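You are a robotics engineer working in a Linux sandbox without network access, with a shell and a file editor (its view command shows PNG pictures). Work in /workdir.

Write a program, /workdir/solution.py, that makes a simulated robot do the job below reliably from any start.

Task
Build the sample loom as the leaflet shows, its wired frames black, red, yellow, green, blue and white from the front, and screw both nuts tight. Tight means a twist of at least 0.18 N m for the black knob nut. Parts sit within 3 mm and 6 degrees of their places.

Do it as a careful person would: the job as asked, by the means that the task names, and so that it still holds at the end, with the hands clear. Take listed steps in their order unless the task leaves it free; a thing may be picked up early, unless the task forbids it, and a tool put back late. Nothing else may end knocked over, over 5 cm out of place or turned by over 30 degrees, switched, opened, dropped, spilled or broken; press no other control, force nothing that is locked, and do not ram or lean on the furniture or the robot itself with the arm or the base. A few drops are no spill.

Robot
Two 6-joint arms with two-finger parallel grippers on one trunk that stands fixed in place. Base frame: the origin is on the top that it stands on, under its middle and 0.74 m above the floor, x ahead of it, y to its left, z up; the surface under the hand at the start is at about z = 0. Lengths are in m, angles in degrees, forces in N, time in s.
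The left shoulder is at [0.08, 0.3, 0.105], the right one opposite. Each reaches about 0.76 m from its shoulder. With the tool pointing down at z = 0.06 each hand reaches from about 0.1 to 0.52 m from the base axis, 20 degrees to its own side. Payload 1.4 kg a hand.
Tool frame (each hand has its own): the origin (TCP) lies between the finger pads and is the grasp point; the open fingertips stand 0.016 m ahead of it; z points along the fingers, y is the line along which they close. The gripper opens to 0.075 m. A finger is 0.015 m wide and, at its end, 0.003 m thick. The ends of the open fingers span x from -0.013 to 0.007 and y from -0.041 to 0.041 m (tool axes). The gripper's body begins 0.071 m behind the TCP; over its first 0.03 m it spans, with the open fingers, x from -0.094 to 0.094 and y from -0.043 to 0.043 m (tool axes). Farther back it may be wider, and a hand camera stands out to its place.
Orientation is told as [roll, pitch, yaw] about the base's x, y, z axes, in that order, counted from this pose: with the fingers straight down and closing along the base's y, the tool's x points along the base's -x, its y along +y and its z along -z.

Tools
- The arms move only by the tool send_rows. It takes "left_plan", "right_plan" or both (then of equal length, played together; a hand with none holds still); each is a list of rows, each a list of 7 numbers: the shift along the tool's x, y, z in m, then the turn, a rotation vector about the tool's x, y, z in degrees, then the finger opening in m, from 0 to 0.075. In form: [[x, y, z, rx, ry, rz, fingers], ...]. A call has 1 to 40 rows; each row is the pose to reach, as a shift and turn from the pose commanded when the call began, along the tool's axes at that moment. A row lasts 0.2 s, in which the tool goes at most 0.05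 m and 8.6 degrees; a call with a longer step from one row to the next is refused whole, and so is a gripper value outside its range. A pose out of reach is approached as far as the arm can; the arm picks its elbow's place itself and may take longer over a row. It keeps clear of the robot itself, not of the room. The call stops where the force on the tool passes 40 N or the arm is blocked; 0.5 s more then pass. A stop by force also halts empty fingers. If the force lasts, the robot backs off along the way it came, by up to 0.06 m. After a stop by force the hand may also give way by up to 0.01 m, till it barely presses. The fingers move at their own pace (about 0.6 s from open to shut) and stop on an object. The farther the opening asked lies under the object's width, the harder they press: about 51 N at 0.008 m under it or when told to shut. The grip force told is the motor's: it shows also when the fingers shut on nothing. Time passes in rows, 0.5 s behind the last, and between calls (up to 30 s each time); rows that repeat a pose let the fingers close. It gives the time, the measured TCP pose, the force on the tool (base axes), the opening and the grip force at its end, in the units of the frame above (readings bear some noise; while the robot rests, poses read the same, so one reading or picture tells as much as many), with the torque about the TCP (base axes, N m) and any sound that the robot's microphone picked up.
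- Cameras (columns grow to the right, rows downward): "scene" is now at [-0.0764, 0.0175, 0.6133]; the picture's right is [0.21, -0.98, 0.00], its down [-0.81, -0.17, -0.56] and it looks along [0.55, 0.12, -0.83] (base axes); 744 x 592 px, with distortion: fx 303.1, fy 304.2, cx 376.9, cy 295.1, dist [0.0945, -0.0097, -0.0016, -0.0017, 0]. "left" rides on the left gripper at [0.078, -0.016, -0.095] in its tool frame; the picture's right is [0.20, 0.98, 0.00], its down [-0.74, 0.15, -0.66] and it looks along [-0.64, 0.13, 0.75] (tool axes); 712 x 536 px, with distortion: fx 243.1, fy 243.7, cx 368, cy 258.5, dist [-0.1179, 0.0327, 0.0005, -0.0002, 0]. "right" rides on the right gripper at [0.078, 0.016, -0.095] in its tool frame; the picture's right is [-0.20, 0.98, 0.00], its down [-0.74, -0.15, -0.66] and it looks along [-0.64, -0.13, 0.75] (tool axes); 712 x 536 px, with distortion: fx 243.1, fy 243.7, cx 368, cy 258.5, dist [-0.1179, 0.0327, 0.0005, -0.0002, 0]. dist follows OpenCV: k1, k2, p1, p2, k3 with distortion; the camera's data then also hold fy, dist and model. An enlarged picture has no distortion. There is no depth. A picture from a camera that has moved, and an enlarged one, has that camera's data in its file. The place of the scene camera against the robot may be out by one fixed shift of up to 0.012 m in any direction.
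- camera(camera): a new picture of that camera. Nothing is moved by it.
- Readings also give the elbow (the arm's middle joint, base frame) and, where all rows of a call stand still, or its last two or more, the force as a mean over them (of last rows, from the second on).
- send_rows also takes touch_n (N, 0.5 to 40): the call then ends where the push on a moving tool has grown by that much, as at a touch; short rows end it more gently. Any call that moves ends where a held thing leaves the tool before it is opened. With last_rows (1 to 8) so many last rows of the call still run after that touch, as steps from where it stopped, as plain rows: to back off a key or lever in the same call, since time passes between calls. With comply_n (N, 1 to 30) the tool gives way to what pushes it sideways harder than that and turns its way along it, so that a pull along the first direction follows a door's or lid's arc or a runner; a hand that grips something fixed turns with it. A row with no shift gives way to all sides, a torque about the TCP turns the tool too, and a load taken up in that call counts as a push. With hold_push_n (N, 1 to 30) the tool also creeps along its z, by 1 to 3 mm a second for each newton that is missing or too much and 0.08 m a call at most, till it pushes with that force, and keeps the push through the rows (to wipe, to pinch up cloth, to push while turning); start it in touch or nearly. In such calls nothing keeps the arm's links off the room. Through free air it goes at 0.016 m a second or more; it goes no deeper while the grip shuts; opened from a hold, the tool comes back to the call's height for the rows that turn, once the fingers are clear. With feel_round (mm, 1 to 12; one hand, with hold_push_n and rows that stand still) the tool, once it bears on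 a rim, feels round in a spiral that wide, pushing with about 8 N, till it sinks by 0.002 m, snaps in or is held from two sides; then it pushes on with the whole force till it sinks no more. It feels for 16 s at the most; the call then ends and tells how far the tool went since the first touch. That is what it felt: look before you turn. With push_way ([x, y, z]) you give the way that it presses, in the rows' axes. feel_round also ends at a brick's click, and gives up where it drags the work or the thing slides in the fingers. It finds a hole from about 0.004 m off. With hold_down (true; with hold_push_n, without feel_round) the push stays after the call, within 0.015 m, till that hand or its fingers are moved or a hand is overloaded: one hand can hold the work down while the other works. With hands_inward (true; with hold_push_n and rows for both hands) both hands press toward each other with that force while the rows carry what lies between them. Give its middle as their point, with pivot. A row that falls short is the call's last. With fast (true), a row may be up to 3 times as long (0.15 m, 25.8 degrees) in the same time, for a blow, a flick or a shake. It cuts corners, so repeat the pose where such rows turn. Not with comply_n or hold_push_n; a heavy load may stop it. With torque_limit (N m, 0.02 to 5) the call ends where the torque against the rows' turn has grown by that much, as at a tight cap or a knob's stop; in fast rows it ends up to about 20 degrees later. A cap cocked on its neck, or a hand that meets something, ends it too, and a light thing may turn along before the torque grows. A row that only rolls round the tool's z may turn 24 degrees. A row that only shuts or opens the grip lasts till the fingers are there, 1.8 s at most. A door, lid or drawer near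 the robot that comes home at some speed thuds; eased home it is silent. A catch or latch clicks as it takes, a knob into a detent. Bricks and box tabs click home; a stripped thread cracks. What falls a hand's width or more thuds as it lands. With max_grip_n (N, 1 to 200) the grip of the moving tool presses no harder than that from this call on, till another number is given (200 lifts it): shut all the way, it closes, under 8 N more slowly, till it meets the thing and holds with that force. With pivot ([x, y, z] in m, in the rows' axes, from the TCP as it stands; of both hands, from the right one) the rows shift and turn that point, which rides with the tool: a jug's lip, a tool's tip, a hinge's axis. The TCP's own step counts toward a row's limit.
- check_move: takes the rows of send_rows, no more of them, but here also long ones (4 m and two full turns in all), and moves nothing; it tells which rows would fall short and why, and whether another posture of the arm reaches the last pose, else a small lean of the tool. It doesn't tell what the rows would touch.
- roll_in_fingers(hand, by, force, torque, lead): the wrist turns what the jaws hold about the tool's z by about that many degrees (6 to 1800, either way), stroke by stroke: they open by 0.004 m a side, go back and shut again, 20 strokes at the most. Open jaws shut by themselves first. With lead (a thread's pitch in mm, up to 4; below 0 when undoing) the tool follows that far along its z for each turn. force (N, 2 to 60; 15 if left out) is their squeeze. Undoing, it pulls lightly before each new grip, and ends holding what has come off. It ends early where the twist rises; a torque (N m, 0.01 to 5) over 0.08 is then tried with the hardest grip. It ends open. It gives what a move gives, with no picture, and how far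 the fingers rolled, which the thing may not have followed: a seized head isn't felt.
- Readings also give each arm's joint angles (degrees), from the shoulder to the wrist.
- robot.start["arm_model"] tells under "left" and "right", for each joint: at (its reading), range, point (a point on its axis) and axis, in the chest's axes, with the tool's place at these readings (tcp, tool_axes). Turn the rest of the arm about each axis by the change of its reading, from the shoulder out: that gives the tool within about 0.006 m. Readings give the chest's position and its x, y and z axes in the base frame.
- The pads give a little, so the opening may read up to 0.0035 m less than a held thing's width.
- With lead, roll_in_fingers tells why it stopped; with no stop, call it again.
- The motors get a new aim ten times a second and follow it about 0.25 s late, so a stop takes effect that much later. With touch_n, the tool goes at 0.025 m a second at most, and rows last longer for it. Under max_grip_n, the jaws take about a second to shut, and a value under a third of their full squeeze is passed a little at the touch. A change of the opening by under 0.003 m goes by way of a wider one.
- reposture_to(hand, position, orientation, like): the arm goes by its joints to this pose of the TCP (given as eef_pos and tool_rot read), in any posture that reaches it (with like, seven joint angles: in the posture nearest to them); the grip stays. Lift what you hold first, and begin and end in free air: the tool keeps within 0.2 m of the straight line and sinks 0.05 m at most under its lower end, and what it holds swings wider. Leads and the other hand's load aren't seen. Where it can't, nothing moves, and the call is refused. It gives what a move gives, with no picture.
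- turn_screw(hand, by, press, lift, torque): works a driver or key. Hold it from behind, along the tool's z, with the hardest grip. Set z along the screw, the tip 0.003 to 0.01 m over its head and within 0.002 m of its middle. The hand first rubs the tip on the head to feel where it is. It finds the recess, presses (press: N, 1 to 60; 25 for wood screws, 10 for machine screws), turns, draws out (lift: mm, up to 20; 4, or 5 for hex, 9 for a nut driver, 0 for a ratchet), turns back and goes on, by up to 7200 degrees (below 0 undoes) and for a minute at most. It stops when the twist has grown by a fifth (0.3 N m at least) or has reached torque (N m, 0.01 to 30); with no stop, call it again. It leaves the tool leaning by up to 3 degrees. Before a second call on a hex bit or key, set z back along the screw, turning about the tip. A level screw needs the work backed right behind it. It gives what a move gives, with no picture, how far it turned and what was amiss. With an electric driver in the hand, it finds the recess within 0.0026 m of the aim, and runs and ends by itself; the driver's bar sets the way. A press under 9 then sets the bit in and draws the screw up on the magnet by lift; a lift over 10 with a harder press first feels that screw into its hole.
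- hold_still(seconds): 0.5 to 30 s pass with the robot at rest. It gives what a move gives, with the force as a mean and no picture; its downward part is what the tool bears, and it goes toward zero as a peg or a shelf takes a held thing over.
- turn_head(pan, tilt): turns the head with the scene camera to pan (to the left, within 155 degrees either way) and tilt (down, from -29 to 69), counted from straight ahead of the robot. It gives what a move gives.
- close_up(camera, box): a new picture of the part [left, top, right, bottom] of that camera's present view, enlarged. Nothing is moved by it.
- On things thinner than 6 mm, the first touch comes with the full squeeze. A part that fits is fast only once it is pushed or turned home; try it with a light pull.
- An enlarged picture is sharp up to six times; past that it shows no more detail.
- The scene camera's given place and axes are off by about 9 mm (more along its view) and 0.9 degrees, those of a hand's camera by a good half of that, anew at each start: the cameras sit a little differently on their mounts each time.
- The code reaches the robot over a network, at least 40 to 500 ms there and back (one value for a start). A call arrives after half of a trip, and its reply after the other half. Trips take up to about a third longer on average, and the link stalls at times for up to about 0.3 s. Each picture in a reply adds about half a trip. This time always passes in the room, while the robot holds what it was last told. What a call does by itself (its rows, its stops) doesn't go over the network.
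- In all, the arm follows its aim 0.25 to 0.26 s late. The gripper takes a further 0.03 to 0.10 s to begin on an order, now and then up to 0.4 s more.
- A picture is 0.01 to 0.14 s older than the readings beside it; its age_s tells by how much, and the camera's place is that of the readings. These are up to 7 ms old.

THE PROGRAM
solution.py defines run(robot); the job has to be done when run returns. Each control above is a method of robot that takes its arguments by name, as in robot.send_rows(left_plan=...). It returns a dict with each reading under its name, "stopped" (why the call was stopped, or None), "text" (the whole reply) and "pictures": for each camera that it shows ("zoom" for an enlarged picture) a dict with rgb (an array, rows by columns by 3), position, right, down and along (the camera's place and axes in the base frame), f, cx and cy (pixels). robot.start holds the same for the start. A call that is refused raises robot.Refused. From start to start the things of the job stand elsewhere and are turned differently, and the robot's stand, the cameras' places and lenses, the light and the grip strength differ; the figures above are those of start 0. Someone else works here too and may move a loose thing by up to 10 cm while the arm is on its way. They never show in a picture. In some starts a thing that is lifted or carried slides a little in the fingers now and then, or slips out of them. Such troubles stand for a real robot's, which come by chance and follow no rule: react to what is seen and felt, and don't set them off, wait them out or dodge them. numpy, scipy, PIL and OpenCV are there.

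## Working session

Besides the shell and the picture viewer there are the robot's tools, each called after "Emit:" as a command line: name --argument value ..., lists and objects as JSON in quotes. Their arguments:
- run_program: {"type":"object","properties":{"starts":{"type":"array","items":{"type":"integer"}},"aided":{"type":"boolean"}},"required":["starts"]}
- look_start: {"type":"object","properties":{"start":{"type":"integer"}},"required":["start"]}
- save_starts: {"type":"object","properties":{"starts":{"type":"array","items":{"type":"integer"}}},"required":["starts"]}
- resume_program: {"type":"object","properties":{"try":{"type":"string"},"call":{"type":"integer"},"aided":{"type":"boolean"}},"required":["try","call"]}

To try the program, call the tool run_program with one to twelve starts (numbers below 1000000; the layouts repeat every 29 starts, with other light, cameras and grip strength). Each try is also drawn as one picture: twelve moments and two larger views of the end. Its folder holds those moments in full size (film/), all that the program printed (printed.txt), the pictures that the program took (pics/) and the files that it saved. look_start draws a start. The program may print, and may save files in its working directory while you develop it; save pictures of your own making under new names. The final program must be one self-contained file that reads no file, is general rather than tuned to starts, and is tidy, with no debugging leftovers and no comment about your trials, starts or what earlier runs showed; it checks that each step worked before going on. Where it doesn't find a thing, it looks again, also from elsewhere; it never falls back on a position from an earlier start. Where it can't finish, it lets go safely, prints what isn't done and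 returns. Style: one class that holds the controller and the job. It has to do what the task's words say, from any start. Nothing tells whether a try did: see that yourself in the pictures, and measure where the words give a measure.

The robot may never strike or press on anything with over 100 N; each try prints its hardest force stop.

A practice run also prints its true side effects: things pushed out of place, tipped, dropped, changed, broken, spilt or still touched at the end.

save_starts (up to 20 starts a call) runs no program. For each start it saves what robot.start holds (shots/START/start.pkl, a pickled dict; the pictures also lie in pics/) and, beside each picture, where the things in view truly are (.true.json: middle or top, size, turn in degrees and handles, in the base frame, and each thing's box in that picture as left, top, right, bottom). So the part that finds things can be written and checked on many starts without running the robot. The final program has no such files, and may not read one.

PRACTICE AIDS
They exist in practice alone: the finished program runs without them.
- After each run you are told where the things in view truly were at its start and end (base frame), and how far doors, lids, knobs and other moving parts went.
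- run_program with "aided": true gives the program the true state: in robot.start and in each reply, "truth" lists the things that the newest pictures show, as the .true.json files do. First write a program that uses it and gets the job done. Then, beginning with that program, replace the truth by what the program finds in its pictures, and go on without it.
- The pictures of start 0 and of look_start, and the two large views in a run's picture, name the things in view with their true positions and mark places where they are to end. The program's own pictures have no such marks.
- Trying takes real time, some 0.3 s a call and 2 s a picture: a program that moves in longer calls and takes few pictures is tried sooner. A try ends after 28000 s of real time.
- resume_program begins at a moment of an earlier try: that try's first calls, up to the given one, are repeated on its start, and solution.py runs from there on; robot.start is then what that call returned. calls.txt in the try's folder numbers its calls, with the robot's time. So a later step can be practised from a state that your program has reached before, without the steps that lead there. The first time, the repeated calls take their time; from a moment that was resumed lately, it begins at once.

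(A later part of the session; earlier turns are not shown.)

View /workdir/dev/a.png

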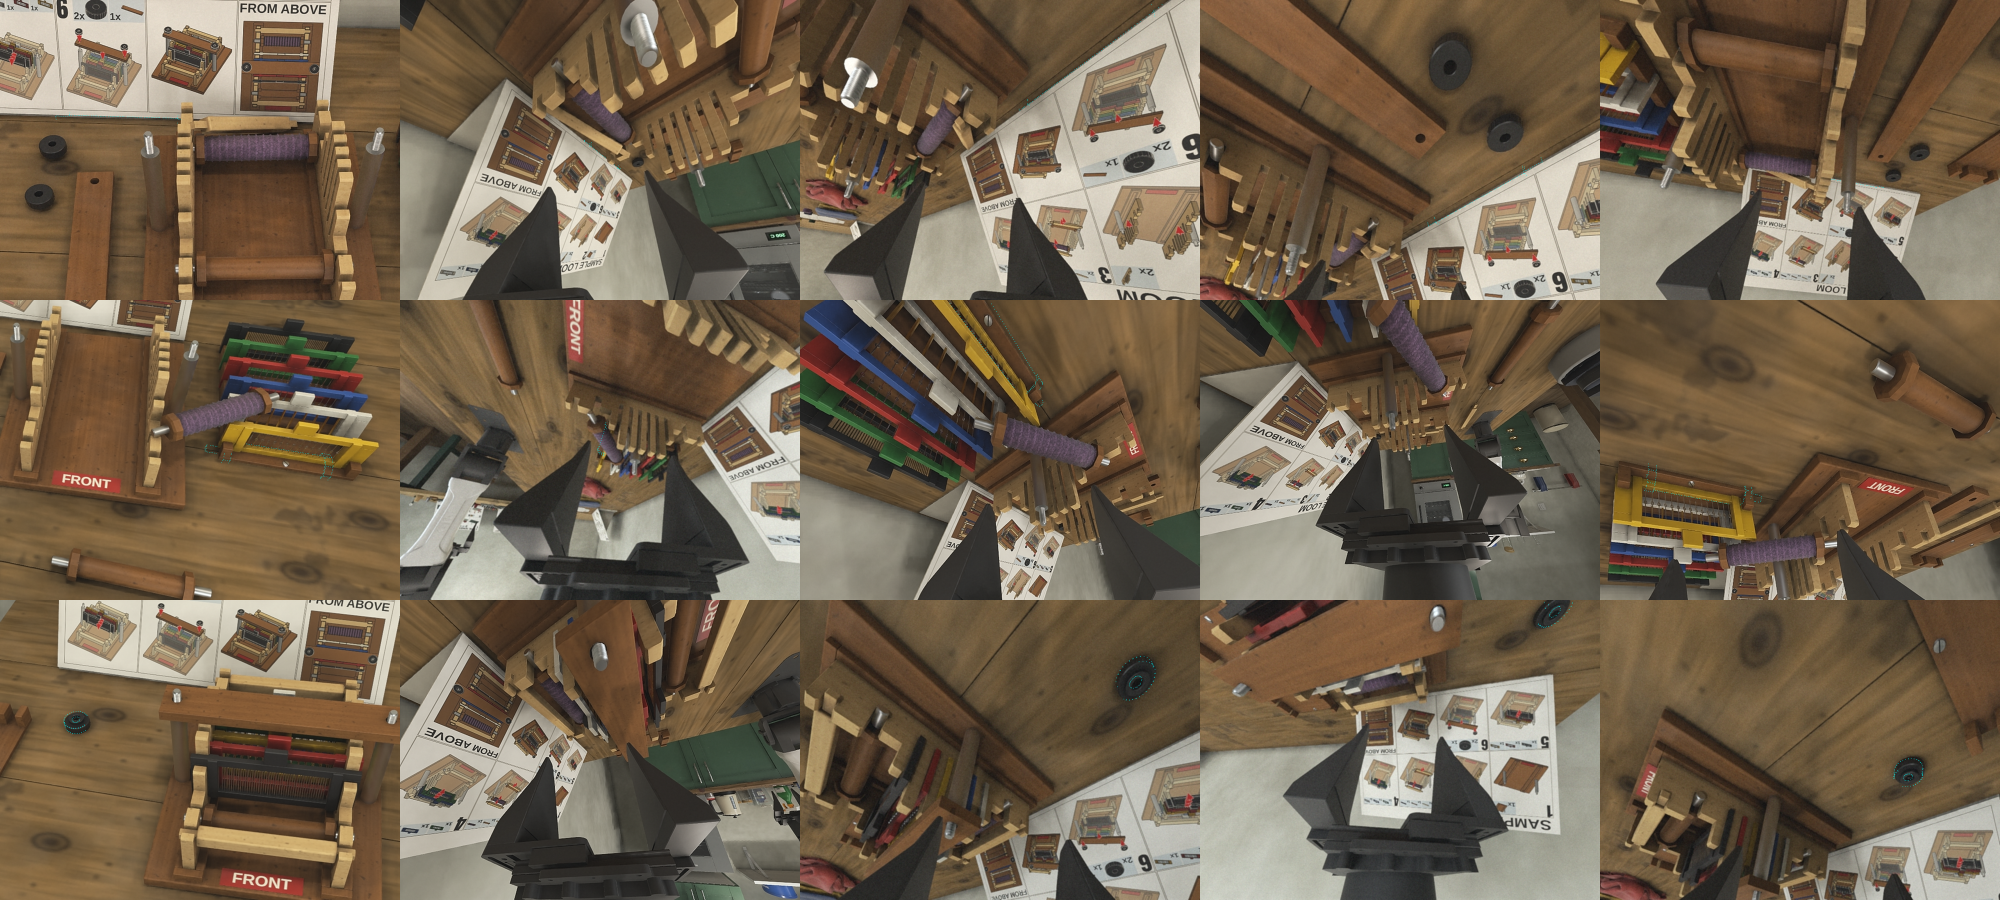

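```bash
cd /workdir; wc -l src/*.py; cat src/a_geometry.py src/b_solids.py
```

```text
   203 src/a_geometry.py
   139 src/b_solids.py
   169 src/c_kit.py
   258 src/d_vision.py
    93 src/e1_search.py
   138 src/e2_trace.py
   116 src/f1_grips.py
    72 src/f2_paths.py
   360 src/g_robot.py
   188 src/h_look.py
   134 src/i_plan.py
   410 src/j_job.py
  2280 total
"""Builds the sample loom with two soft arms, by looking at every step.

The parts are known as solids. Their edges are fitted to the cameras' pictures, which tells where
they are and where each hand truly is; the hands then close the gap that is seen.
Lengths are in metres and angles in degrees, but the drawings of the parts are in millimetres.
"""
import itertools
from types import SimpleNamespace

import cv2
import numpy as np
from scipy.optimize import linear_sum_assignment
from scipy.spatial import cKDTree
from scipy.spatial.transform import Rotation

MM = 0.001
DEG = np.pi / 180


# ---------------------------------------------------------------- poses

def rot(axis, angle):
    """Rotation about 'x', 'y' or 'z'; angle may be an array."""
    angle = np.asarray(angle, float) * DEG
    k = 'xyz'.index(axis)
    i, j = (k + 1) % 3, (k + 2) % 3
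    R = np.zeros(angle.shape + (3, 3))
    R[..., k, k] = 1
    R[..., i, i] = R[..., j, j] = np.cos(angle)
    R[..., j, i] = np.sin(angle)
    R[..., i, j] = -np.sin(angle)
    return R


def pose(place=(0, 0, 0), R=np.eye(3)):
    place, R = np.asarray(place, float), np.asarray(R, float)
    T = np.zeros(np.broadcast_shapes(place.shape[:-1], R.shape[:-2]) + (4, 4))
    T[..., :3, :3], T[..., :3, 3], T[..., 3, 3] = R, place, 1
    return T


def inverse(T):
    R = np.swapaxes(T[..., :3, :3], -1, -2)
    return pose(-(R @ T[..., :3, 3:])[..., 0], R)


def carry(T, points):
    """Points of a body in the frame that the body's pose T is told in."""
    return points @ np.swapaxes(T[..., :3, :3], -1, -2) + T[..., None, :3, 3]


def nudge(step):
    """The pose for a shift and a rotation vector (radians)."""
    step = np.asarray(step, float)
    return pose(step[..., :3], Rotation.from_rotvec(step[..., 3:]).as_matrix())


def gap(A, B):
    """The shift and rotation vector (radians), in A's axes, that lead from A to B."""
    D = inverse(A) @ B
    return np.concatenate([D[..., :3, 3], Rotation.from_matrix(D[..., :3, :3]).as_rotvec()], -1)


def adjoint(T):
    """Turns a small shift and turn, told in the axes of a frame at T, into the axes that T is told in."""
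    R = T[:3, :3]
    return np.block([[R, np.cross(T[:3, 3], R.T).T], [np.zeros((3, 3)), R]])


def between(A, B, shares):
    return A @ nudge(np.outer(shares, gap(A, B)))


def raised(T, height):
    return pose((0, 0, height)) @ T


def heading(T):
    return np.arctan2(T[1, 0], T[0, 0]) / DEG


def unit(v):
    return v / np.maximum(np.linalg.norm(v, axis=-1, keepdims=True), 1e-12)


def facing(place, target):
    """A pose at a place whose z axis points at the target."""
    z = unit(target - place)
    x = unit(np.cross([0.01, 0.02, 1], z))
    return pose(place, np.stack([x, np.cross(z, x), z], -1))


def sizes(shift, turn):
    """Six figures for a pose, from millimetres and degrees given for each axis or for all three."""
    return np.r_[np.ones(3) * shift * MM, np.ones(3) * turn * DEG]


def spread(shift, turn):
    return np.diag(sizes(shift, turn) ** 2)


def offset(x=0.0, y=0.0, z=0.0, roll=0.0, pitch=0.0, yaw=0.0):
    """A pose from millimetres and degrees."""
    return pose(np.array([x, y, z]) * MM, rot('z', yaw) @ rot('y', pitch) @ rot('x', roll))


# ---------------------------------------------------------------- the arm

SIDE = {'left': 1, 'right': -1}
DOWN = np.diag([-1.0, 1.0, -1.0])
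FOOT = {hand: np.array([0.06, 0.3 * side, 0]) for hand, side in SIDE.items()}
TRUNK = np.array([0, 0, 0.045])
SHOULDER = np.array([0.02, 0, 0.105])
UPPER_ARM = np.array([0, 0, 0.264])
FOREARM = np.array([0.245, 0, 0.06])
WRIST = np.array([0, 0, -0.074])
TOOL = np.array([0.044, 0, 0.1663])
OPEN = 0.075
FOREARM_BALLS = np.array([(0, 0, z, 0.045) for z in (0, 0.06, 0.12, 0.18, 0.25)])
HAND_MIDDLE = np.array([[-0.035, 0, -0.1]])
BEND = np.arctan2(FOREARM[2], FOREARM[0]) / DEG
JOINT_LOW = np.array([-148, -88, BEND + 12, -88, -88, -118])
JOINT_HIGH = np.array([148, 118, 175, 88, 88, 118])
JOINT_PLAY = np.array([0.25, 0.29, 0.46, 0.5, 0.38, 0.35])
PLAY_PER_LOAD = np.array([0, 0.57, 0, 0, 0, 0])
STOP_SCATTER = np.array([0.06, 0.12, 0.12, 0.1, 0.08, 0.08])


def read_pose(reply, hand):
    turn = Rotation.from_euler('xyz', reply[hand + '_tool_rot'], degrees=True)
    return pose(reply[hand + '_eef_pos'], turn.as_matrix() @ DOWN)


def tool_pose(place, yaw=0.0, tilt=0.0):
    """The tool over a place; a positive tilt swings the fingers away from the hand's camera."""
    return pose(place, rot('z', yaw) @ rot('y', -np.asarray(tilt, float)) @ DOWN)


def arm_chain(hand, q):
    """Points on the six joint axes, those axes and the tool's pose at the joint angles q."""
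    q = np.moveaxis(np.asarray(q, float), -1, 0)
    swing = rot('z', q[0])
    upper = swing @ rot('y', q[1])
    fore = swing @ rot('y', q[1] + q[2] - 90)
    wrist = swing @ rot('y', q[1] + q[2] + q[3] - 180)
    hand_axes = wrist @ rot('x', q[4])
    R = hand_axes @ rot('z', q[5]) @ DOWN
    shoulder = FOOT[hand] + swing @ SHOULDER
    elbow = shoulder + upper @ UPPER_ARM
    knuckle = elbow + fore @ FOREARM
    centre = knuckle + wrist @ WRIST
    points = np.stack([FOOT[hand] + 0 * centre, shoulder, elbow, knuckle, centre, centre], -2)
    axes = np.stack([swing[..., 2], *[swing[..., 1]] * 3, wrist[..., 0], hand_axes[..., 2]], -2)
    return points, axes, pose(centre + R @ TOOL, R)


def forward(hand, q):
    return arm_chain(hand, q)[2]


def jacobian(hand, q):
    """The tool's shift and turn, in its own axes, for each radian of each joint."""
    points, axes, T = arm_chain(hand, q)
    return np.hstack([np.cross(axes, T[:3, 3] - points) @ T[:3, :3], axes @ T[:3, :3]]).T


def joint_angles(hand, T):
    """Joint angles, elbow up, for tool poses; the arm is stretched toward those out of reach."""
    centre = T[..., :3, 3] - T[..., :3, :3] @ TOOL - FOOT[hand]
    swing = np.arctan2(centre[..., 1], centre[..., 0]) / DEG
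    R = rot('z', -swing) @ T[..., :3, :3] @ DOWN
    pitch = np.arctan2(R[..., 0, 2], R[..., 2, 2])
    lean = -np.arcsin(np.clip(R[..., 1, 2], -1, 1))
    roll = np.arctan2(R[..., 1, 0], R[..., 1, 1])
    out = np.hypot(centre[..., 0], centre[..., 1]) - WRIST[2] * np.sin(pitch) - SHOULDER[0]
    up = centre[..., 2] - WRIST[2] * np.cos(pitch) - SHOULDER[2]
    a, b = np.linalg.norm(UPPER_ARM), np.linalg.norm(FOREARM)
    elbow = np.arccos(np.clip((out ** 2 + up ** 2 - a * a - b * b) / (2 * a * b), -1, 1))
    q2 = (np.arctan2(out, up) - np.arctan2(b * np.sin(elbow), a + b * np.cos(elbow))) / DEG
    q3 = elbow / DEG + BEND
    return np.stack([swing, q2, q3, pitch / DEG + 180 - q2 - q3, lean / DEG, roll / DEG], -1)


def weight_on_joints(hand, q):
    """About how hard the arm's own weight twists each joint, in kilogram metres."""
    points, axes, T = arm_chain(hand, q)
    masses = [(3, 1.0, points[..., 2, :]), (4, 0.9, points[..., 3, :]), (6, 1.0, carry(T, HAND_MIDDLE)[..., 0, :])]
    return sum(mass * (np.arange(6) < joints) * np.cross(place[..., None, :] - points, axes)[..., 2]
               for joints, mass, place in masses)


def upper_arm_gap(hand, q, balls):
    """How far balls (centre, radius) that ride on the tool stay from the same arm's upper arm, in each posture."""
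    points, _, tools = arm_chain(hand, q)
    places, way = carry(tools, balls[:, :3]) - points[:, 1:2], unit(points[:, 2:3] - points[:, 1:2])
    along = np.clip((places * way).sum(-1, keepdims=True), 0, UPPER_ARM[2])
    return (np.linalg.norm(places - along * way, axis=-1) - balls[:, 3]).min(-1) - 0.042


def leeway(q):
    """Degrees left to the nearest end of a joint's range; below zero the pose is out of reach."""
    return np.minimum(q - JOINT_LOW, JOINT_HIGH - q).min(-1)


# ---------------------------------------------------------------- solids

COLOURS = {
    'table': (140, 100, 55), 'cherry': (145, 90, 48), 'pine': (235, 178, 98), 'steel': (200, 175, 135),
    'post': (160, 118, 78), 'label': (200, 70, 52), 'hole': (45, 33, 22), 'knob': (68, 60, 47),
    'finger': (85, 74, 58), 'purple': (140, 100, 105), 'white': (235, 205, 158), 'blue': (72, 88, 115),
    'green': (82, 120, 60), 'yellow': (250, 180, 42), 'red': (178, 62, 48), 'black': (68, 60, 47),
    'paper': (255, 240, 200), 'any': (141, 101, 56)}
MATERIALS = list(COLOURS)
CONVEX, CONCAVE, ROUND = range(3)


def prism(outline, axis, low, high, material, bevel=0.0, radius=0.0):
    """A convex outline drawn out along an axis; with a radius it stands for a cylinder."""
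    k = 'xyz'.index(axis)
    ends = [np.insert(np.asarray(outline, float), k, end, axis=1) * MM for end in (low, high)]
    return loft(*ends, material, bevel, radius)


def loft(first, second, material, bevel=0.0, radius=0.0):
    """The convex solid between two outlines: its planes, and its edges with the faces they join."""
    middle = (first.mean(0) + second.mean(0)) / 2
    ahead = np.roll(first, -1, 0)
    normals = [np.cross(ahead - first, second - first)]
    normals += [np.cross(end[1] - end[0], end[2] - end[0])[None] for end in (first, second)]
    anchors = np.vstack([first, first[:1], second[:1]])
    normals = unit(np.vstack(normals))
    normals *= np.sign(((anchors - middle) * normals).sum(1))[:, None]
    edges = []
    for i in range(len(first)):
        edges.append((first[i - 1], first[i], normals[:-2][i - 1], normals[-2], bevel * MM, CONVEX))
        edges.append((second[i - 1], second[i], normals[:-2][i - 1], normals[-1], bevel * MM, CONVEX))
        if not radius:
            edges.append((first[i], second[i], normals[:-2][i - 1], normals[i], bevel * MM, CONVEX))
    if radius:
        a, b = first.mean(0), second.mean(0)
        edges += [(*ends, normals[0], normals[0], radius * MM, ROUND) for ends in ((a, b), (b, a))]
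    return SimpleNamespace(normals=normals, offsets=(normals * anchors).sum(1), edges=edges,
                           corners=np.vstack([first, second]), material=MATERIALS.index(material))


def box(x, y, z, material, bevel=0.0):
    """Each extent is a pair of ends, or one number for a half width about zero."""
    x, y, z = [(-e, e) if np.isscalar(e) else e for e in (x, y, z)]
    return prism([(x[0], y[0]), (x[1], y[0]), (x[1], y[1]), (x[0], y[1])], 'z', *z, material, bevel)


def polygon(centre, radius, sides):
    turn = (np.arange(sides) + 0.5) * 2 * np.pi / sides
    return np.add(centre, np.c_[np.cos(turn), np.sin(turn)] * radius / np.cos(np.pi / sides))


def cylinder(centre, radius, axis, low, high, material, bevel=0.0, sides=16):
    return prism(polygon(centre, radius, sides), axis, low, high, material, bevel, radius)


def depth_outside(shape, points):
    """How far points lie outside a shape, or a little less; below zero they are inside."""
    beyond = points.astype('f4') @ shape.normals.T - shape.offsets
    return np.maximum.reduceat(beyond, shape.starts, axis=-1).min(-1)


def depth_inside(points, bodies):
    """How deep points lie in any of the bodies (shape, pose)."""
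    depth = np.zeros(points.shape[:-1])
    for shape, T in bodies:
        local = carry(inverse(T), points)
        near = ((local > shape.low) & (local < shape.high)).all(-1)
        depth[near] = np.maximum(depth[near], -depth_outside(shape, local[near]))
    return depth


def filling(shape, count, rng):
    """Random points inside a shape."""
    points = rng.uniform(shape.low, shape.high, (8 * count, 3))
    return points[depth_outside(shape, points) < 0][:count]


def make_shape(solids, spacing=2.0):
    """Joins solids into one shape, with sample points along the edges that remain on its outside."""
    counts = [len(s.offsets) for s in solids]
    corners = np.vstack([s.corners for s in solids])
    shape = SimpleNamespace(
        normals=np.vstack([s.normals for s in solids]).astype('f4'),
        offsets=np.concatenate([s.offsets for s in solids]).astype('f4'),
        starts=np.cumsum([0] + counts[:-1]), owner=np.repeat(np.arange(len(solids)), counts),
        materials=np.array([s.material for s in solids]), corners=corners,
        low=corners.min(0), high=corners.max(0))
    a, b, n1, n2, radius, kind = map(np.array, zip(*[e for s in solids for e in s.edges]))
    length = np.linalg.norm(b - a, axis=1)
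    number = np.maximum(1, np.round(length / (spacing * MM))).astype(int)
    edge = np.repeat(np.arange(len(a)), number)
    share = np.concatenate([(np.arange(n) + 0.5) / n for n in number])
    points = a[edge] + (b - a)[edge] * share[:, None]
    n1, n2, radius, kind = n1[edge], n2[edge], radius[edge], kind[edge]
    skew = (n1 * n2).sum(1, keepdims=True)
    off1, off2 = unit(n1 - skew * n2), unit(n2 - skew * n1)
    covered1, covered2, buried = [depth_outside(shape, points + 0.04 * MM * way) < 0
                                  for way in (n1 - off2, n2 - off1, unit(n1 + n2))]
    concave = (covered1 != covered2) & buried
    keep = (kind == ROUND) | concave | ~(covered1 | covered2 | buried)
    concave &= kind != ROUND
    n1, n2 = [np.where((concave & covered)[:, None], -n, n) for covered, n in ((covered1, n1), (covered2, n2))]
    radius, kind = np.where(concave, 0, radius), np.where(concave, CONCAVE, kind)
    inset = np.where(kind == CONVEX, radius, 0)[:, None] * (n1 + n2) / np.maximum(1 + skew, 0.2)
    shape.edges = SimpleNamespace(
        points=(points - inset)[keep], along=unit(b - a)[edge][keep], n1=n1[keep], n2=n2[keep],
        radius=radius[keep], kind=kind[keep], number=edge[keep], share=share[keep],
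        length=(length / number)[edge][keep], slack=(np.where(kind == ROUND, 0.04, 0.6) * radius + 0.15 * MM)[keep])
    return shape


def cast(origin, rays, bodies):
    """Where rays first meet the bodies (shape, pose) or the table: distance, material, normal, body."""
    distance = np.where(rays[:, 2] < 0, -origin[2] / np.minimum(rays[:, 2], -1e-6), 9.0)
    material, met = np.zeros(len(rays), int), np.full(len(rays), -1)
    normal = np.tile([0.0, 0.0, 1.0], (len(rays), 1))
    for index, (shape, T) in enumerate(bodies):
        start, ways = (origin - T[:3, 3]) @ T[:3, :3], rays @ T[:3, :3] + 1e-12
        slabs = (np.stack([shape.low, shape.high]) - start)[:, None] / ways
        near, far = slabs.min(0).max(1), slabs.max(0).min(1)
        which = np.flatnonzero((near <= far) & (far > 0) & (near < distance))
        if not len(which):
            continue
        slope = ways[which].astype('f4') @ shape.normals.T + np.float32(1e-12)
        reach = (shape.offsets - shape.normals @ start.astype('f4')) / slope
        entries = np.where(slope < 0, reach, -9)
        enter = np.maximum.reduceat(entries, shape.starts, axis=1)
        leave = np.minimum.reduceat(np.where(slope < 0, 9, reach), shape.starts, axis=1)
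        enter[(enter > leave) | (enter < 0)] = 99
        solid, first = enter.argmin(1), enter.min(1)
        hit = first < distance[which]
        which, solid = which[hit], solid[hit]
        plane = np.where(shape.owner == solid[:, None], entries[hit], -99).argmax(1)
        distance[which], material[which], met[which] = first[hit], shape.materials[solid], index
        normal[which] = shape.normals[plane] @ T[:3, :3].T
    return distance, material, normal, met
```

```bash
cd /workdir; cat src/c_kit.py src/d_vision.py
```

```text
# ---------------------------------------------------------------- the kit and the hands, in millimetres

FRAMES = ('black', 'red', 'yellow', 'green', 'blue', 'white')
SLOTS = (-42, -24, -8, 8, 24, 42)
RACK_SLOTS = np.arange(6) * 35 - 87.5
STAND_SLOTS = (-26, 26)
GROOVE, STUD = 71, 101
BOTH = (1, -1)


def draw_base():
    solids = [box(137, 115, (0, 16), 'cherry', 2), box((-132.5, -112), 40, (16, 16.1), 'label')]
    for side in BOTH:
        y, post = side * GROOVE, (0, side * STUD)
        solids += [box(124.5, (y + s * 6.5, y + s * 14.3), (16, 26), 'cherry') for s in BOTH]
        solids += [box((s * 124.5, s * 132.7), (y - 14.3, y + 14.3), (16, 26), 'cherry') for s in BOTH]
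        solids += [cylinder(post, 8.5, 'z', 16, 131.2, 'post'), cylinder(post, 8.5, 'z', 131.2, 131.3, 'steel'),
                   cylinder(post, 3.8, 'z', 131.3, 155, 'steel', 0.4, 12)]
    return solids


def draw_side():
    def column(a, b, top, chamfer=(0, 0)):
        right = [(b, top - 1.7), (b - 1.7, top)] if chamfer[1] else [(b, top)]
        left = [(a + 1.7, top), (a, top - 1.7)] if chamfer[0] else [(a, top)]
        return np.array([(a, 0), (b, 0), *right, *left])

    tooth = (1, 1)
    half = [column(4.65, 11.35, 30), column(11.35, 20.65, 115, tooth), column(20.65, 27.35, 30),
            column(27.35, 38.65, 115, tooth), column(38.65, 45.35, 30), column(45.35, 56, 82, tooth),
            column(56, 74.7, 52, (0, 1)), column(74.7, 85.3, 30), column(85.3, 106.7, 64, tooth),
            column(106.7, 115.3, 48), column(115.3, 124, 64, tooth)]
    outlines = [column(-4.65, 4.65, 115, tooth)] + [outline * [s, 1] for outline in half for s in BOTH]
    return [prism(outline, 'y', -6, 6, 'pine', 0.2) for outline in outlines]


def draw_frame(colour):
    solids = [box(3, 54, (0, 10), colour, 0.6), box(3, 54, (52, 62), colour, 0.6), box(3, 11, (62, 82), colour, 0.6)]
    for s in BOTH:
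        solids += [box(5, (s * 54, s * 64), (0, 62), colour, 0.8), box(3, (s * 64, s * 81), (0, 62), colour, 0.6)]
    return solids


def draw_beam(material, radius):
    solids = [cylinder((0, 0), radius, 'y', -54, 54, material)]
    for s in BOTH:
        solids += [prism(polygon((0, 0), 16, 8), 'y', s * 54, s * 62.3, 'cherry'),
                   cylinder((0, 0), 4.5, 'y', s * 62.3, s * 82.6, 'steel', sides=12)]
    return solids


def draw_rack():
    ends = np.c_[np.r_[-103.4, RACK_SLOTS + 3.5], np.r_[RACK_SLOTS - 3.5, 103.4]]
    return [box(103.4, 79, (0, 6), 'cherry', 0.8)] + [
        box(x, (s * 67, s * 79), (6, 26), 'cherry', 0.8) for x in ends for s in BOTH]


def draw_full_rack():
    solids = draw_rack()
    for x in RACK_SLOTS:
        solids += [box((x - 3, x + 3), y, z, 'any', 0.6) for y, z in (
            (54, (6, 16)), (54, (58, 68)), (11, (68, 88)), ((-81, -54), (6, 68)), ((54, 81), (6, 68)))]
    return solids


def draw_stand():
    return [box(89.5, 44, (0, 6), 'cherry', 0.8)] + [
        box((s * 70, s * 89.5), y, (6, 26), 'cherry', 0.8) for y in ((-44, -33), (-19, 19), (33, 44)) for s in BOTH]


def make_kind(solids, hull, rest=0.0):
    """A shape with the boxes that enclose it and the height of its origin when it rests on the table."""
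    shape = make_shape(solids)
    ends = np.array([[(-e, e) if np.isscalar(e) else sorted(e) for e in extents] for extents in hull]) * MM
    shape.middles, shape.halves, shape.rest = ends.mean(2), np.diff(ends)[..., 0] / 2, rest * MM
    grids = [np.array(list(itertools.product(*[np.linspace(a, b, int((b - a) / 0.012) + 2) for a, b in extents])))
             for extents in ends]
    shape.balls = np.pad(np.vstack(grids), ((0, 0), (0, 1)))
    return shape


def make_kit():
    frame_hull = [(3, 81, (0, 62)), (3, 11, (62, 82))] + [(5, (s * 54, s * 64), (0, 62)) for s in BOTH]
    beam_ends = [(17, (s * 54, s * 62.3), 16) for s in BOTH] + [(5, 83, 5)]
    kit = {colour: make_kind(draw_frame(colour), frame_hull) for colour in FRAMES}
    kit['base'] = make_kind(draw_base(), [(137, 115, (0, 16))] + [extents for s in BOTH for extents in (
        (133, (s * 56, s * 86), (16, 26)), (8.5, (s * 92.5, s * 109.5), (16, 131)), (4, (s * 97, s * 105), (131, 155)))])
    kit['side'] = make_kind(draw_side(), [(124, 6, (0, 52)), (56, 6, (52, 82)), (38.7, 6, (82, 115))] + [
        ((s * 85, s * 124), 6, (52, 64)) for s in BOTH], 3)
    kit['bar'] = make_kind([box(8, 64, 8, 'pine', 1.4)] + [box(4, (s * 64, s * 81), 4, 'pine', 0.3) for s in BOTH],
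                           [(8, 64, 8), (4, 81, 4)], 8)
    kit['cloth'] = make_kind(draw_beam('cherry', 11.3), [(11, 54, 11)] + beam_ends, 16)
    kit['warp'] = make_kind(draw_beam('purple', 14), [(14, 54, 14)] + beam_ends, 16)
    kit['rail'] = make_kind([box(20, 115, 6, 'cherry')] + [
        cylinder((0, s * STUD), 4.75, 'z', 6, 6.1, 'hole', sides=20) for s in BOTH], [(20, 115, 6)], 6)
    kit['nut'] = make_kind([cylinder((0, 0), radius, 'z', low, high, material, 0, 32) for radius, low, high, material in (
        (9.2, -8, -3, 'knob'), (14, -3, 7.9, 'knob'), (14.5, -2.5, 7.4, 'knob'), (4.6, 7.9, 8, 'hole'))],
        [(14, 7, 8), (7, 14, 8), (11, 11, 8)], 8)
    kit['rack'] = make_kind(draw_rack(), [(104, 79, (0, 6))] + [(104, (s * 67, s * 79), (6, 26)) for s in BOTH])
    kit['full rack'] = make_kind(draw_full_rack(), [(104, 81, (0, 68))])
    kit['stand'] = make_kind(draw_stand(), [(90, 44, (0, 6))] + [((s * 70, s * 90), 44, (6, 26)) for s in BOTH])
    kit['leaflet'] = make_kind([prism([(0, 3), (1, 3), (149.5, 260), (148.5, 260)], 'y', -210, 210, 'paper')],
                               [((x, 150), 212, (0, (x + 15) * 1.75)) for x in range(0, 150, 15)])
    pole = [np.insert(polygon((x, 0), 22, 8), 2, z, axis=1) * MM for x, z in ((0, 10), (-100, 450))]
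    kit['mast'] = make_kind([cylinder((0, 0), 52, 'z', 0, 10, 'finger'), loft(*pole, 'finger')],
                            [(48, 48, (0, 12)), (34, 34, (12, 70)), ((-70, 16), 28, (70, 200)), ((-140, -12), 28, (200, 600))])
    kit['foot'] = make_kind([box(36, 100, (0, 8), 'finger'), cylinder((0, 0), 38, 'z', 8, 140, 'finger')],
                            [(38, 100, (0, 10)), (48, 48, (10, 160))])
    kit['limb'] = make_kind([cylinder((0, 0), 38, 'z', -30, 215, 'paper', sides=8), box(50, 58, (215, 335), 'finger')],
                            [(42, 42, (-30, 215)), (55, 60, (215, 335))])
    kit['palm'] = make_kind([box((-94, 15), 50, (-101, -66), 'finger'), cylinder((-44, 0), 34, 'z', -260, -101, 'finger')],
                            [((-94, 100), 55, (-260, 16))])
    for hand, side in itertools.product(SIDE, BOTH):
        kit[hand, side] = make_shape(draw_finger(side, side == SIDE[hand]))
    return kit


FINGER_LEVELS = (16, 2.5, -14.4, -46, -59)


def finger_section(z, wide):
    """A finger's far edge, near edge and thickness at a level of the tool's z; one of each pair is the wider."""
    far = np.interp(-z, (-16, -2.5, 100), (-3.9, -16.5, -89.3) if wide else (-3.9, -15.2, -70.5))
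    return far, 6.1 + (0.08 if wide else 0.11) * (16 - z), np.interp(-z, (-16, 14.4, 46, 59), (3.4, 6.5, 16.1, 19.8))


def draw_finger(side, wide):
    rings = []
    for z in FINGER_LEVELS:
        far, near, thick = finger_section(z, wide)
        rings.append(np.array([(far, 0, z), (near, 0, z), (near, side * thick, z), (far, side * thick, z)]) * MM)
    return [loft(a, b, 'finger', 0.3) for a, b in zip(rings, rings[1:])]


def hand_balls(mount, opening):
    """Balls (centre, radius) that fill the fingers, and others that fill the gripper's body and its camera."""
    half, fingers = opening / MM / 2, []
    for z in (14.5, 9, 3, -5, -14, -24, -35, -47, -58):
        far, near, thick = finger_section(z, True)
        for x in np.linspace(far + thick / 4, near - thick / 4, int((near - far) / (thick + 2)) + 2):
            fingers += [(x, s * (half + thick / 2), z, thick / 2) for s in BOTH]
    breadth = max(43, half + 20) - 11
    housing = [(x, y, -78, 12) for x in np.linspace(-83, 2, 7) for y in np.linspace(-breadth, breadth, 6)]
    housing += [(x, s * (half + 15), -63, 8) for x in np.linspace(-83, 6, 9) for s in BOTH]
    housing += [(-44, 0, -112, 42), (-44, 0, -145, 38), (-44, 0, -180, 48), (-85, 0, -105, 20)]
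    camera = mount[:3, 3] / MM - 12 * mount[:3, 2]
    housing += [(*camera, 20)] + [(*place, 9) for place in np.linspace(camera, (-15, 0, -135), 7)]
    return np.array(fingers) * MM, np.array(housing) * MM


def clearance(tools, balls, obstacles, table=True):
    """The least gap between the balls, carried by each tool pose, and the obstacles (shape, pose)."""
    points, radii = carry(tools, balls[:, :3]).astype('f4'), balls[:, 3].astype('f4')
    least = (points[..., 2] - radii).min(-1) if table else np.full(len(tools), 1.0, 'f4')
    low, high = points.min(1) - 0.06, points.max(1) + 0.06
    for shape, T in obstacles:
        middles, extents = carry(T, shape.middles), shape.halves @ np.abs(T[:3, :3].T)
        near = ((low[:, None] < middles + extents) & (high[:, None] > middles - extents)).all(-1)
        which = np.flatnonzero(near.any(1))
        if not len(which):
            continue
        local = T[:3, :3].T.astype('f4') @ np.swapaxes(points[which] - T[:3, 3].astype('f4'), 1, 2)
        for middle, half in zip(shape.middles[near.any(0)].astype('f4'), shape.halves[near.any(0)].astype('f4')):
            beyond = np.abs(local - middle[:, None]) - half[:, None]
            distance = np.sqrt((np.maximum(beyond, 0) ** 2).sum(1)) + np.minimum(beyond.max(1), 0)
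            least[which] = np.minimum(least[which], (distance - radii).min(1))
    return least

# ---------------------------------------------------------------- fitting shapes to pictures

LUMA = np.array([0.3, 0.5, 0.2], 'f4')
LOG_COLOURS = np.log(np.array(list(COLOURS.values())) + 15.0)
REACH = 7
FEWEST_EDGES = 8


def make_body(name, T, shape=None, parent=None):
    """Something with a pose on its parent. Its slots and lever tie that pose to the shared covariance."""
    return SimpleNamespace(name=name, T=T, shape=shape, parent=parent, slots=np.zeros(0, int), lever=np.eye(6))


def place_of(body):
    return body.T if body.parent is None else place_of(body.parent) @ body.T


def lineage(body):
    return [] if body is None else [body] + lineage(body.parent)


def among(body, bodies):
    return any(body is other for other in bodies)


def camera_pose(picture):
    axes = Rotation.from_matrix(np.c_[picture['right'], picture['down'], picture['along']])
    return pose(picture['position'], axes.as_matrix())


def make_shot(picture, camera):
    return SimpleNamespace(
        image=picture['rgb'].astype('f4'), camera=camera, blurred={},
        focal=np.array([picture['f'], picture.get('fy', picture['f'])]),
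        centre=np.array([picture['cx'], picture['cy']]), dist=picture.get('dist', np.zeros(5)),
        size=np.array(picture['rgb'].shape[1::-1]))


def pixels(shot, points, camera=None):
    """Where points of the base frame lie in a picture; those out of view lie far outside it."""
    camera = place_of(shot.camera) if camera is None else camera
    local = (points - camera[:3, 3]) @ camera[:3, :3]
    flat = local[..., :2] / np.maximum(local[..., 2:], 1e-3)
    flat *= np.minimum(1, 2.4 / np.maximum(np.linalg.norm(flat, axis=-1, keepdims=True), 1e-9))
    x, y = flat[..., 0], flat[..., 1]
    k1, k2, p1, p2, k3 = shot.dist
    r = x * x + y * y
    grow = 1 + r * (k1 + r * (k2 + r * k3))
    bent = np.stack([x * grow + 2 * p1 * x * y + p2 * (r + 2 * x * x),
                     y * grow + p1 * (r + 2 * y * y) + 2 * p2 * x * y], -1)
    return bent * shot.focal + shot.centre


def in_picture(shot, spots, border=4):
    return ((spots > border) & (spots < shot.size - 1 - border)).all(-1)


def colours_at(shot, spots, blur):
    if blur not in shot.blurred:
        shot.blurred[blur] = cv2.GaussianBlur(shot.image, (0, 0), blur)
    grid = spots.reshape(len(spots), -1, 2).astype('f4')
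    found = cv2.remap(shot.blurred[blur], grid, None, cv2.INTER_LINEAR, borderMode=cv2.BORDER_REPLICATE)
    return found.reshape(spots.shape[:-1] + (3,))


def contour(edges, T, eye):
    """The edge samples as they show from a point: places, outward ways, directions, and which face it."""
    eye = (eye - T[:3, 3]) @ T[:3, :3]
    sight = edges.points - eye
    sight -= edges.along * (sight * edges.along).sum(1, keepdims=True)
    across = unit(np.cross(edges.along, sight))
    front1, front2 = (edges.n1 * sight).sum(1) < 0, (edges.n2 * sight).sum(1) < 0
    out = unit(edges.n1 + edges.n2)
    rim = front1 != front2
    out[rim] = (across * np.sign((across * out).sum(1, keepdims=True)))[rim]
    curved = edges.kind == ROUND
    sine = np.minimum(edges.radius / np.maximum(np.linalg.norm(sight, axis=1), 1e-6), 0.9)[:, None]
    out[curved] = (across * np.sqrt(1 - sine ** 2) - unit(sight) * sine)[curved]
    fronting = curved | np.where(edges.kind == CONCAVE, front1 & front2, front1 | front2)
    return carry(T, edges.points + out * edges.radius[:, None]), out @ T[:3, :3].T, edges.along @ T[:3, :3].T, fronting


def visible_edges(shot, targets, scenery, scale, most=600):
    """Sample points on the targets' edges that the camera sees, with the change of colour to expect."""
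    eye = place_of(shot.camera)[:3, 3]
    rows = []
    for index, body in enumerate(targets):
        edges = body.shape.edges
        points, out, along, fronting = contour(edges, place_of(body), eye)
        spots = pixels(shot, points)
        stretch = np.linalg.norm(pixels(shot, points + along * edges.length[:, None]) - spots, axis=1)
        stretch *= fronting & in_picture(shot, spots)
        run = np.cumsum(stretch)
        keep = np.flatnonzero(np.diff(run // max(2 + 1.5 * scale, run[-1] / (2 * most)), prepend=0) > 0)
        rows.append((points[keep], out[keep], along[keep], np.full(len(keep), index), keep,
                     edges.number[keep] + 1000 * index, edges.kind[keep], edges.slack[keep]))
    points, out, along, owner, sample, edge, kind, slack = [np.concatenate(column) for column in zip(*rows)]
    bodies = [(body.shape, place_of(body)) for body in scenery]
    sight = points + out * (slack[:, None] + 0.2 * MM) - eye
    length = np.linalg.norm(sight, axis=1)
    seen = cast(eye, unit(sight), bodies)[0] > length - 0.3 * MM
    points, along, owner, sample, edge, kind, slack, length = [
        a[seen] for a in (points, along, owner, sample, edge, kind, slack, length)]
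    spots = pixels(shot, points)
    across = unit(np.cross(along, points - eye))
    normal = unit(pixels(shot, points + along * 1e-5) - spots)[:, ::-1] * [1, -1]
    zoom = ((pixels(shot, points + across * 1e-5) - spots) * normal).sum(1) / 1e-5
    step = across * (np.sign(zoom) * np.maximum(1.2 * scale / (np.abs(zoom) + 1), slack))[:, None]
    (far1, stuff1, face1, _), (far2, stuff2, face2, _) = [
        cast(eye, unit(points + sign * step - eye), bodies) for sign in (1, -1)]
    change = LOG_COLOURS[stuff1] - LOG_COLOURS[stuff2]
    brighter = change @ LUMA
    tint = change - change.mean(1, keepdims=True)
    tint = 2.0 * unit(tint) * np.minimum(1, np.linalg.norm(tint, axis=1, keepdims=True) / 0.2)
    lean = np.clip(brighter / 0.9 + 0.45 * (face1[:, 2] - face2[:, 2]), -1, 1)
    distinct = (stuff1 != stuff2) | ((face1 * face2).sum(1) < 0.9) | (np.abs(far1 - far2) > 6 * MM)
    keep = distinct & (np.minimum(far1, far2) > length - 0.012 - 8 * np.linalg.norm(step, axis=1))
    crowd = np.bincount(edge[keep], minlength=edge.max(initial=0) + 1)[edge]
    weight = np.where(kind == CONCAVE, 0.5, 1.0) / np.sqrt(1 + crowd / 8)
    weight /= np.maximum(1, cKDTree(spots[keep]).query_ball_point(spots, 7 * scale, return_length=True) / 4.7)
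    local = np.zeros_like(points)
    for index, body in enumerate(targets):
        local[owner == index] = carry(inverse(place_of(body)), points[owner == index])
    return SimpleNamespace(
        local=local[keep], owner=owner[keep], sample=sample[keep], normal=normal[keep], weight=weight[keep],
        zoom=np.abs(zoom[keep]), unsigned=(1 / (1 + np.abs(lean)))[keep].astype('f4'),
        signed=(tint + (lean / (1 + np.abs(lean)))[:, None] * LUMA)[keep].astype('f4'))


def edge_motion(shot, marks, targets, free):
    """The samples' pixels, and how these move with the whitened steps of the free bodies."""
    points = np.zeros_like(marks.local)
    for index, body in enumerate(targets):
        points[marks.owner == index] = carry(place_of(body), marks.local[marks.owner == index])
    spots = pixels(shot, points)
    slope = np.stack([pixels(shot, points + way * 1e-6) - spots for way in np.eye(3)], -1) / 1e-6
    motion = 0
    for body, root in free:
        T = place_of(body)
        sign = np.array([among(body, lineage(target)) for target in targets], float)[marks.owner]
        sign -= among(body, lineage(shot.camera))
        shift = slope @ T[:3, :3] * sign[:, None, None]
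        motion = motion + np.concatenate([shift, np.cross(carry(inverse(T), points)[:, None], shift)], -1) @ root
    return spots, motion


def edge_response(change, marks, rows=slice(None)):
    """How well relative changes of colour (sample, place, colour) agree with the edge expected."""
    return np.abs(change @ LUMA) * marks.unsigned[rows, None] + np.einsum('npc,nc->np', change, marks.signed[rows])


def saturate(response):
    response = np.maximum(response, 0) ** 2
    return response / (response + 0.12 ** 2)


def edge_candidates(shot, marks, spots, scale):
    """The best few edges across each sample: their offsets in pixels and their strengths."""
    steps = np.arange(-REACH - 2, REACH + 3) * scale
    tangent = marks.normal[:, ::-1] * [1, -1]
    grid = (spots[:, None, None] + steps[:, None, None] * marks.normal[:, None, None]
            + np.array([-1.5, 0, 1.5])[:, None] * scale * tangent[:, None, None])
    profile = colours_at(shot, grid, 0.6 * scale).mean(2)
    level = profile.mean(1, keepdims=True) + 15
    response = edge_response((profile[:, 2:] - profile[:, :-2]) / level, marks) * 1.5
    before, here, after = response[:, :-2], response[:, 1:-1], response[:, 2:]
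    strength = saturate(here) * ((here > before) & (here >= after))
    offset = steps[2:-2] + scale * 0.5 * (after - before) / np.maximum(2 * here - before - after, 1e-6)
    best = np.argsort(-strength, axis=1)[:, :3]
    return np.take_along_axis(offset, best, 1), np.take_along_axis(strength, best, 1)


def fit(shot, targets, scenery, cov, rng, beam=6):
    """Finds the poses of the uncertain bodies and the camera that lay the targets' edges on the picture's.

    Nothing is changed. The result tells the share of the outline that found an edge, the poses, and
    the step and covariance of the shared estimate; it is None if too little is in view.
    """
    chains = [b for body in targets + [shot.camera] for b in lineage(body)]
    bodies = list({id(b): b for b in chains if len(b.slots)}.values())
    shared = np.hstack([cov[:, b.slots] @ b.lever.T for b in bodies])
    values, vectors = np.linalg.eigh(np.vstack([b.lever @ shared[b.slots] for b in bodies]))
    vectors, deviations = vectors[:, values > 1e-11], np.sqrt(values[values > 1e-11])
    free = list(zip(bodies, np.split(vectors * deviations, len(bodies))))
    before = [body.T for body in bodies]

    def move(state):
        for (body, root), T in zip(free, before):
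            body.T = T @ nudge(root @ state)

    def outline(state, scale):
        move(state)
        return visible_edges(shot, targets, scenery, scale)

    def settle(state, marks, scale, widths):
        move(state)
        spots, motion = edge_motion(shot, marks, targets, free)
        found, strength = edge_candidates(shot, marks, spots, scale)
        slope, blur = np.einsum('na,nak->nk', marks.normal, motion), np.hypot(0.8 * scale, 0.15 * MM * marks.zoom)
        step = np.zeros(len(state))
        for width in widths:
            near = strength * np.exp(-0.5 * ((found - (slope @ step)[:, None]) / (width * blur[:, None])) ** 2)
            share = near / (near.sum(1, keepdims=True) + 0.25) * (marks.weight / blur ** 2 / width)[:, None]
            normal = np.eye(len(state)) + slope.T @ (slope * share.sum(1)[:, None])
            step = np.linalg.solve(normal, slope.T @ (share * found).sum(1) - state)
        state = state + step
        support = marks.weight @ near.max(1) / (marks.weight.sum() + 3)
        return SimpleNamespace(state=state, support=support, score=support - 0.002 * (state @ state), normal=normal)

    def search():
        rest = np.zeros(len(deviations))
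        marks = outline(rest, 1)
        if len(marks.owner) < FEWEST_EDGES:
            return None
        doubt = np.sqrt(np.median((edge_motion(shot, marks, targets, free)[1] ** 2).sum((1, 2))))
        ladder = 2 ** np.arange(int(np.clip(np.log2(doubt / 4), 0, 2)), -1, -1)
        coarse = outline(rest, ladder[0]) if ladder[0] > 1 else marks
        coarse = coarse if len(coarse.owner) >= FEWEST_EDGES else marks
        guesses = [rest] + likely_states(shot, coarse, *edge_motion(shot, coarse, targets, free), ladder[0],
                                         int(np.clip(12 * doubt ** 2, 300, 12000)), beam if doubt > 2.5 else 1, rng)
        for scale in ladder:
            fits = []
            for state in guesses:
                own = outline(state, scale) if len(ladder) > 1 else marks
                if len(own.owner) >= FEWEST_EDGES:
                    first = settle(state, own, scale, np.geomspace(3, 1.3, 8))
                    fits.append(settle(first.state, own, scale, np.geomspace(1.8, 1, 8)))
            fits.sort(key=lambda f: -f.score)
            guesses = [f.state for f in fits[:max(2, len(fits) // 2)]]
        marks = outline(guesses[0], 1) if guesses else None
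        if marks is None or len(marks.owner) < FEWEST_EDGES:
            return None
        result = settle(guesses[0], marks, 1, np.geomspace(1.5, 1, 10))
        gain = shared @ vectors / deviations
        result.step, result.count = gain @ result.state, len(marks.owner)
        result.cov = cov - gain @ (np.eye(len(rest)) - np.linalg.inv(result.normal)) @ gain.T
        return result

    outcome = search()
    move(np.zeros(len(deviations)))
    return outcome


def likely_states(shot, marks, spots, motion, scale, trials, wanted, rng):
    """Tries random steps of the bodies and returns the best few that differ from each other."""
    states = rng.standard_normal((trials, motion.shape[-1])) * rng.uniform(0.3, 1.3, (trials, 1))
    rows = np.unique(np.linspace(0, len(spots) - 1, 200).astype(int))
    moved = (spots[rows, :, None] + motion[rows] @ states.T).transpose(0, 2, 1).astype('f4')
    one, other = [colours_at(shot, moved + sign * 1.5 * scale * marks.normal[rows, None].astype('f4'), 0.8 * scale)
                  for sign in BOTH]
    found = saturate(0.6 * edge_response((one - other) / ((one + other) / 2 + 15), marks, rows))
    scores = marks.weight[rows] @ found / marks.weight[rows].sum() - 0.002 * (states ** 2).sum(1)
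    shifts, best = moved[::10].transpose(1, 0, 2) / scale, []
    for _ in range(wanted):
        best.append(scores.argmax())
        scores[np.linalg.norm(shifts - shifts[best[-1]], axis=2).mean(1) < 2.5] = -9
    return list(states[best])
```

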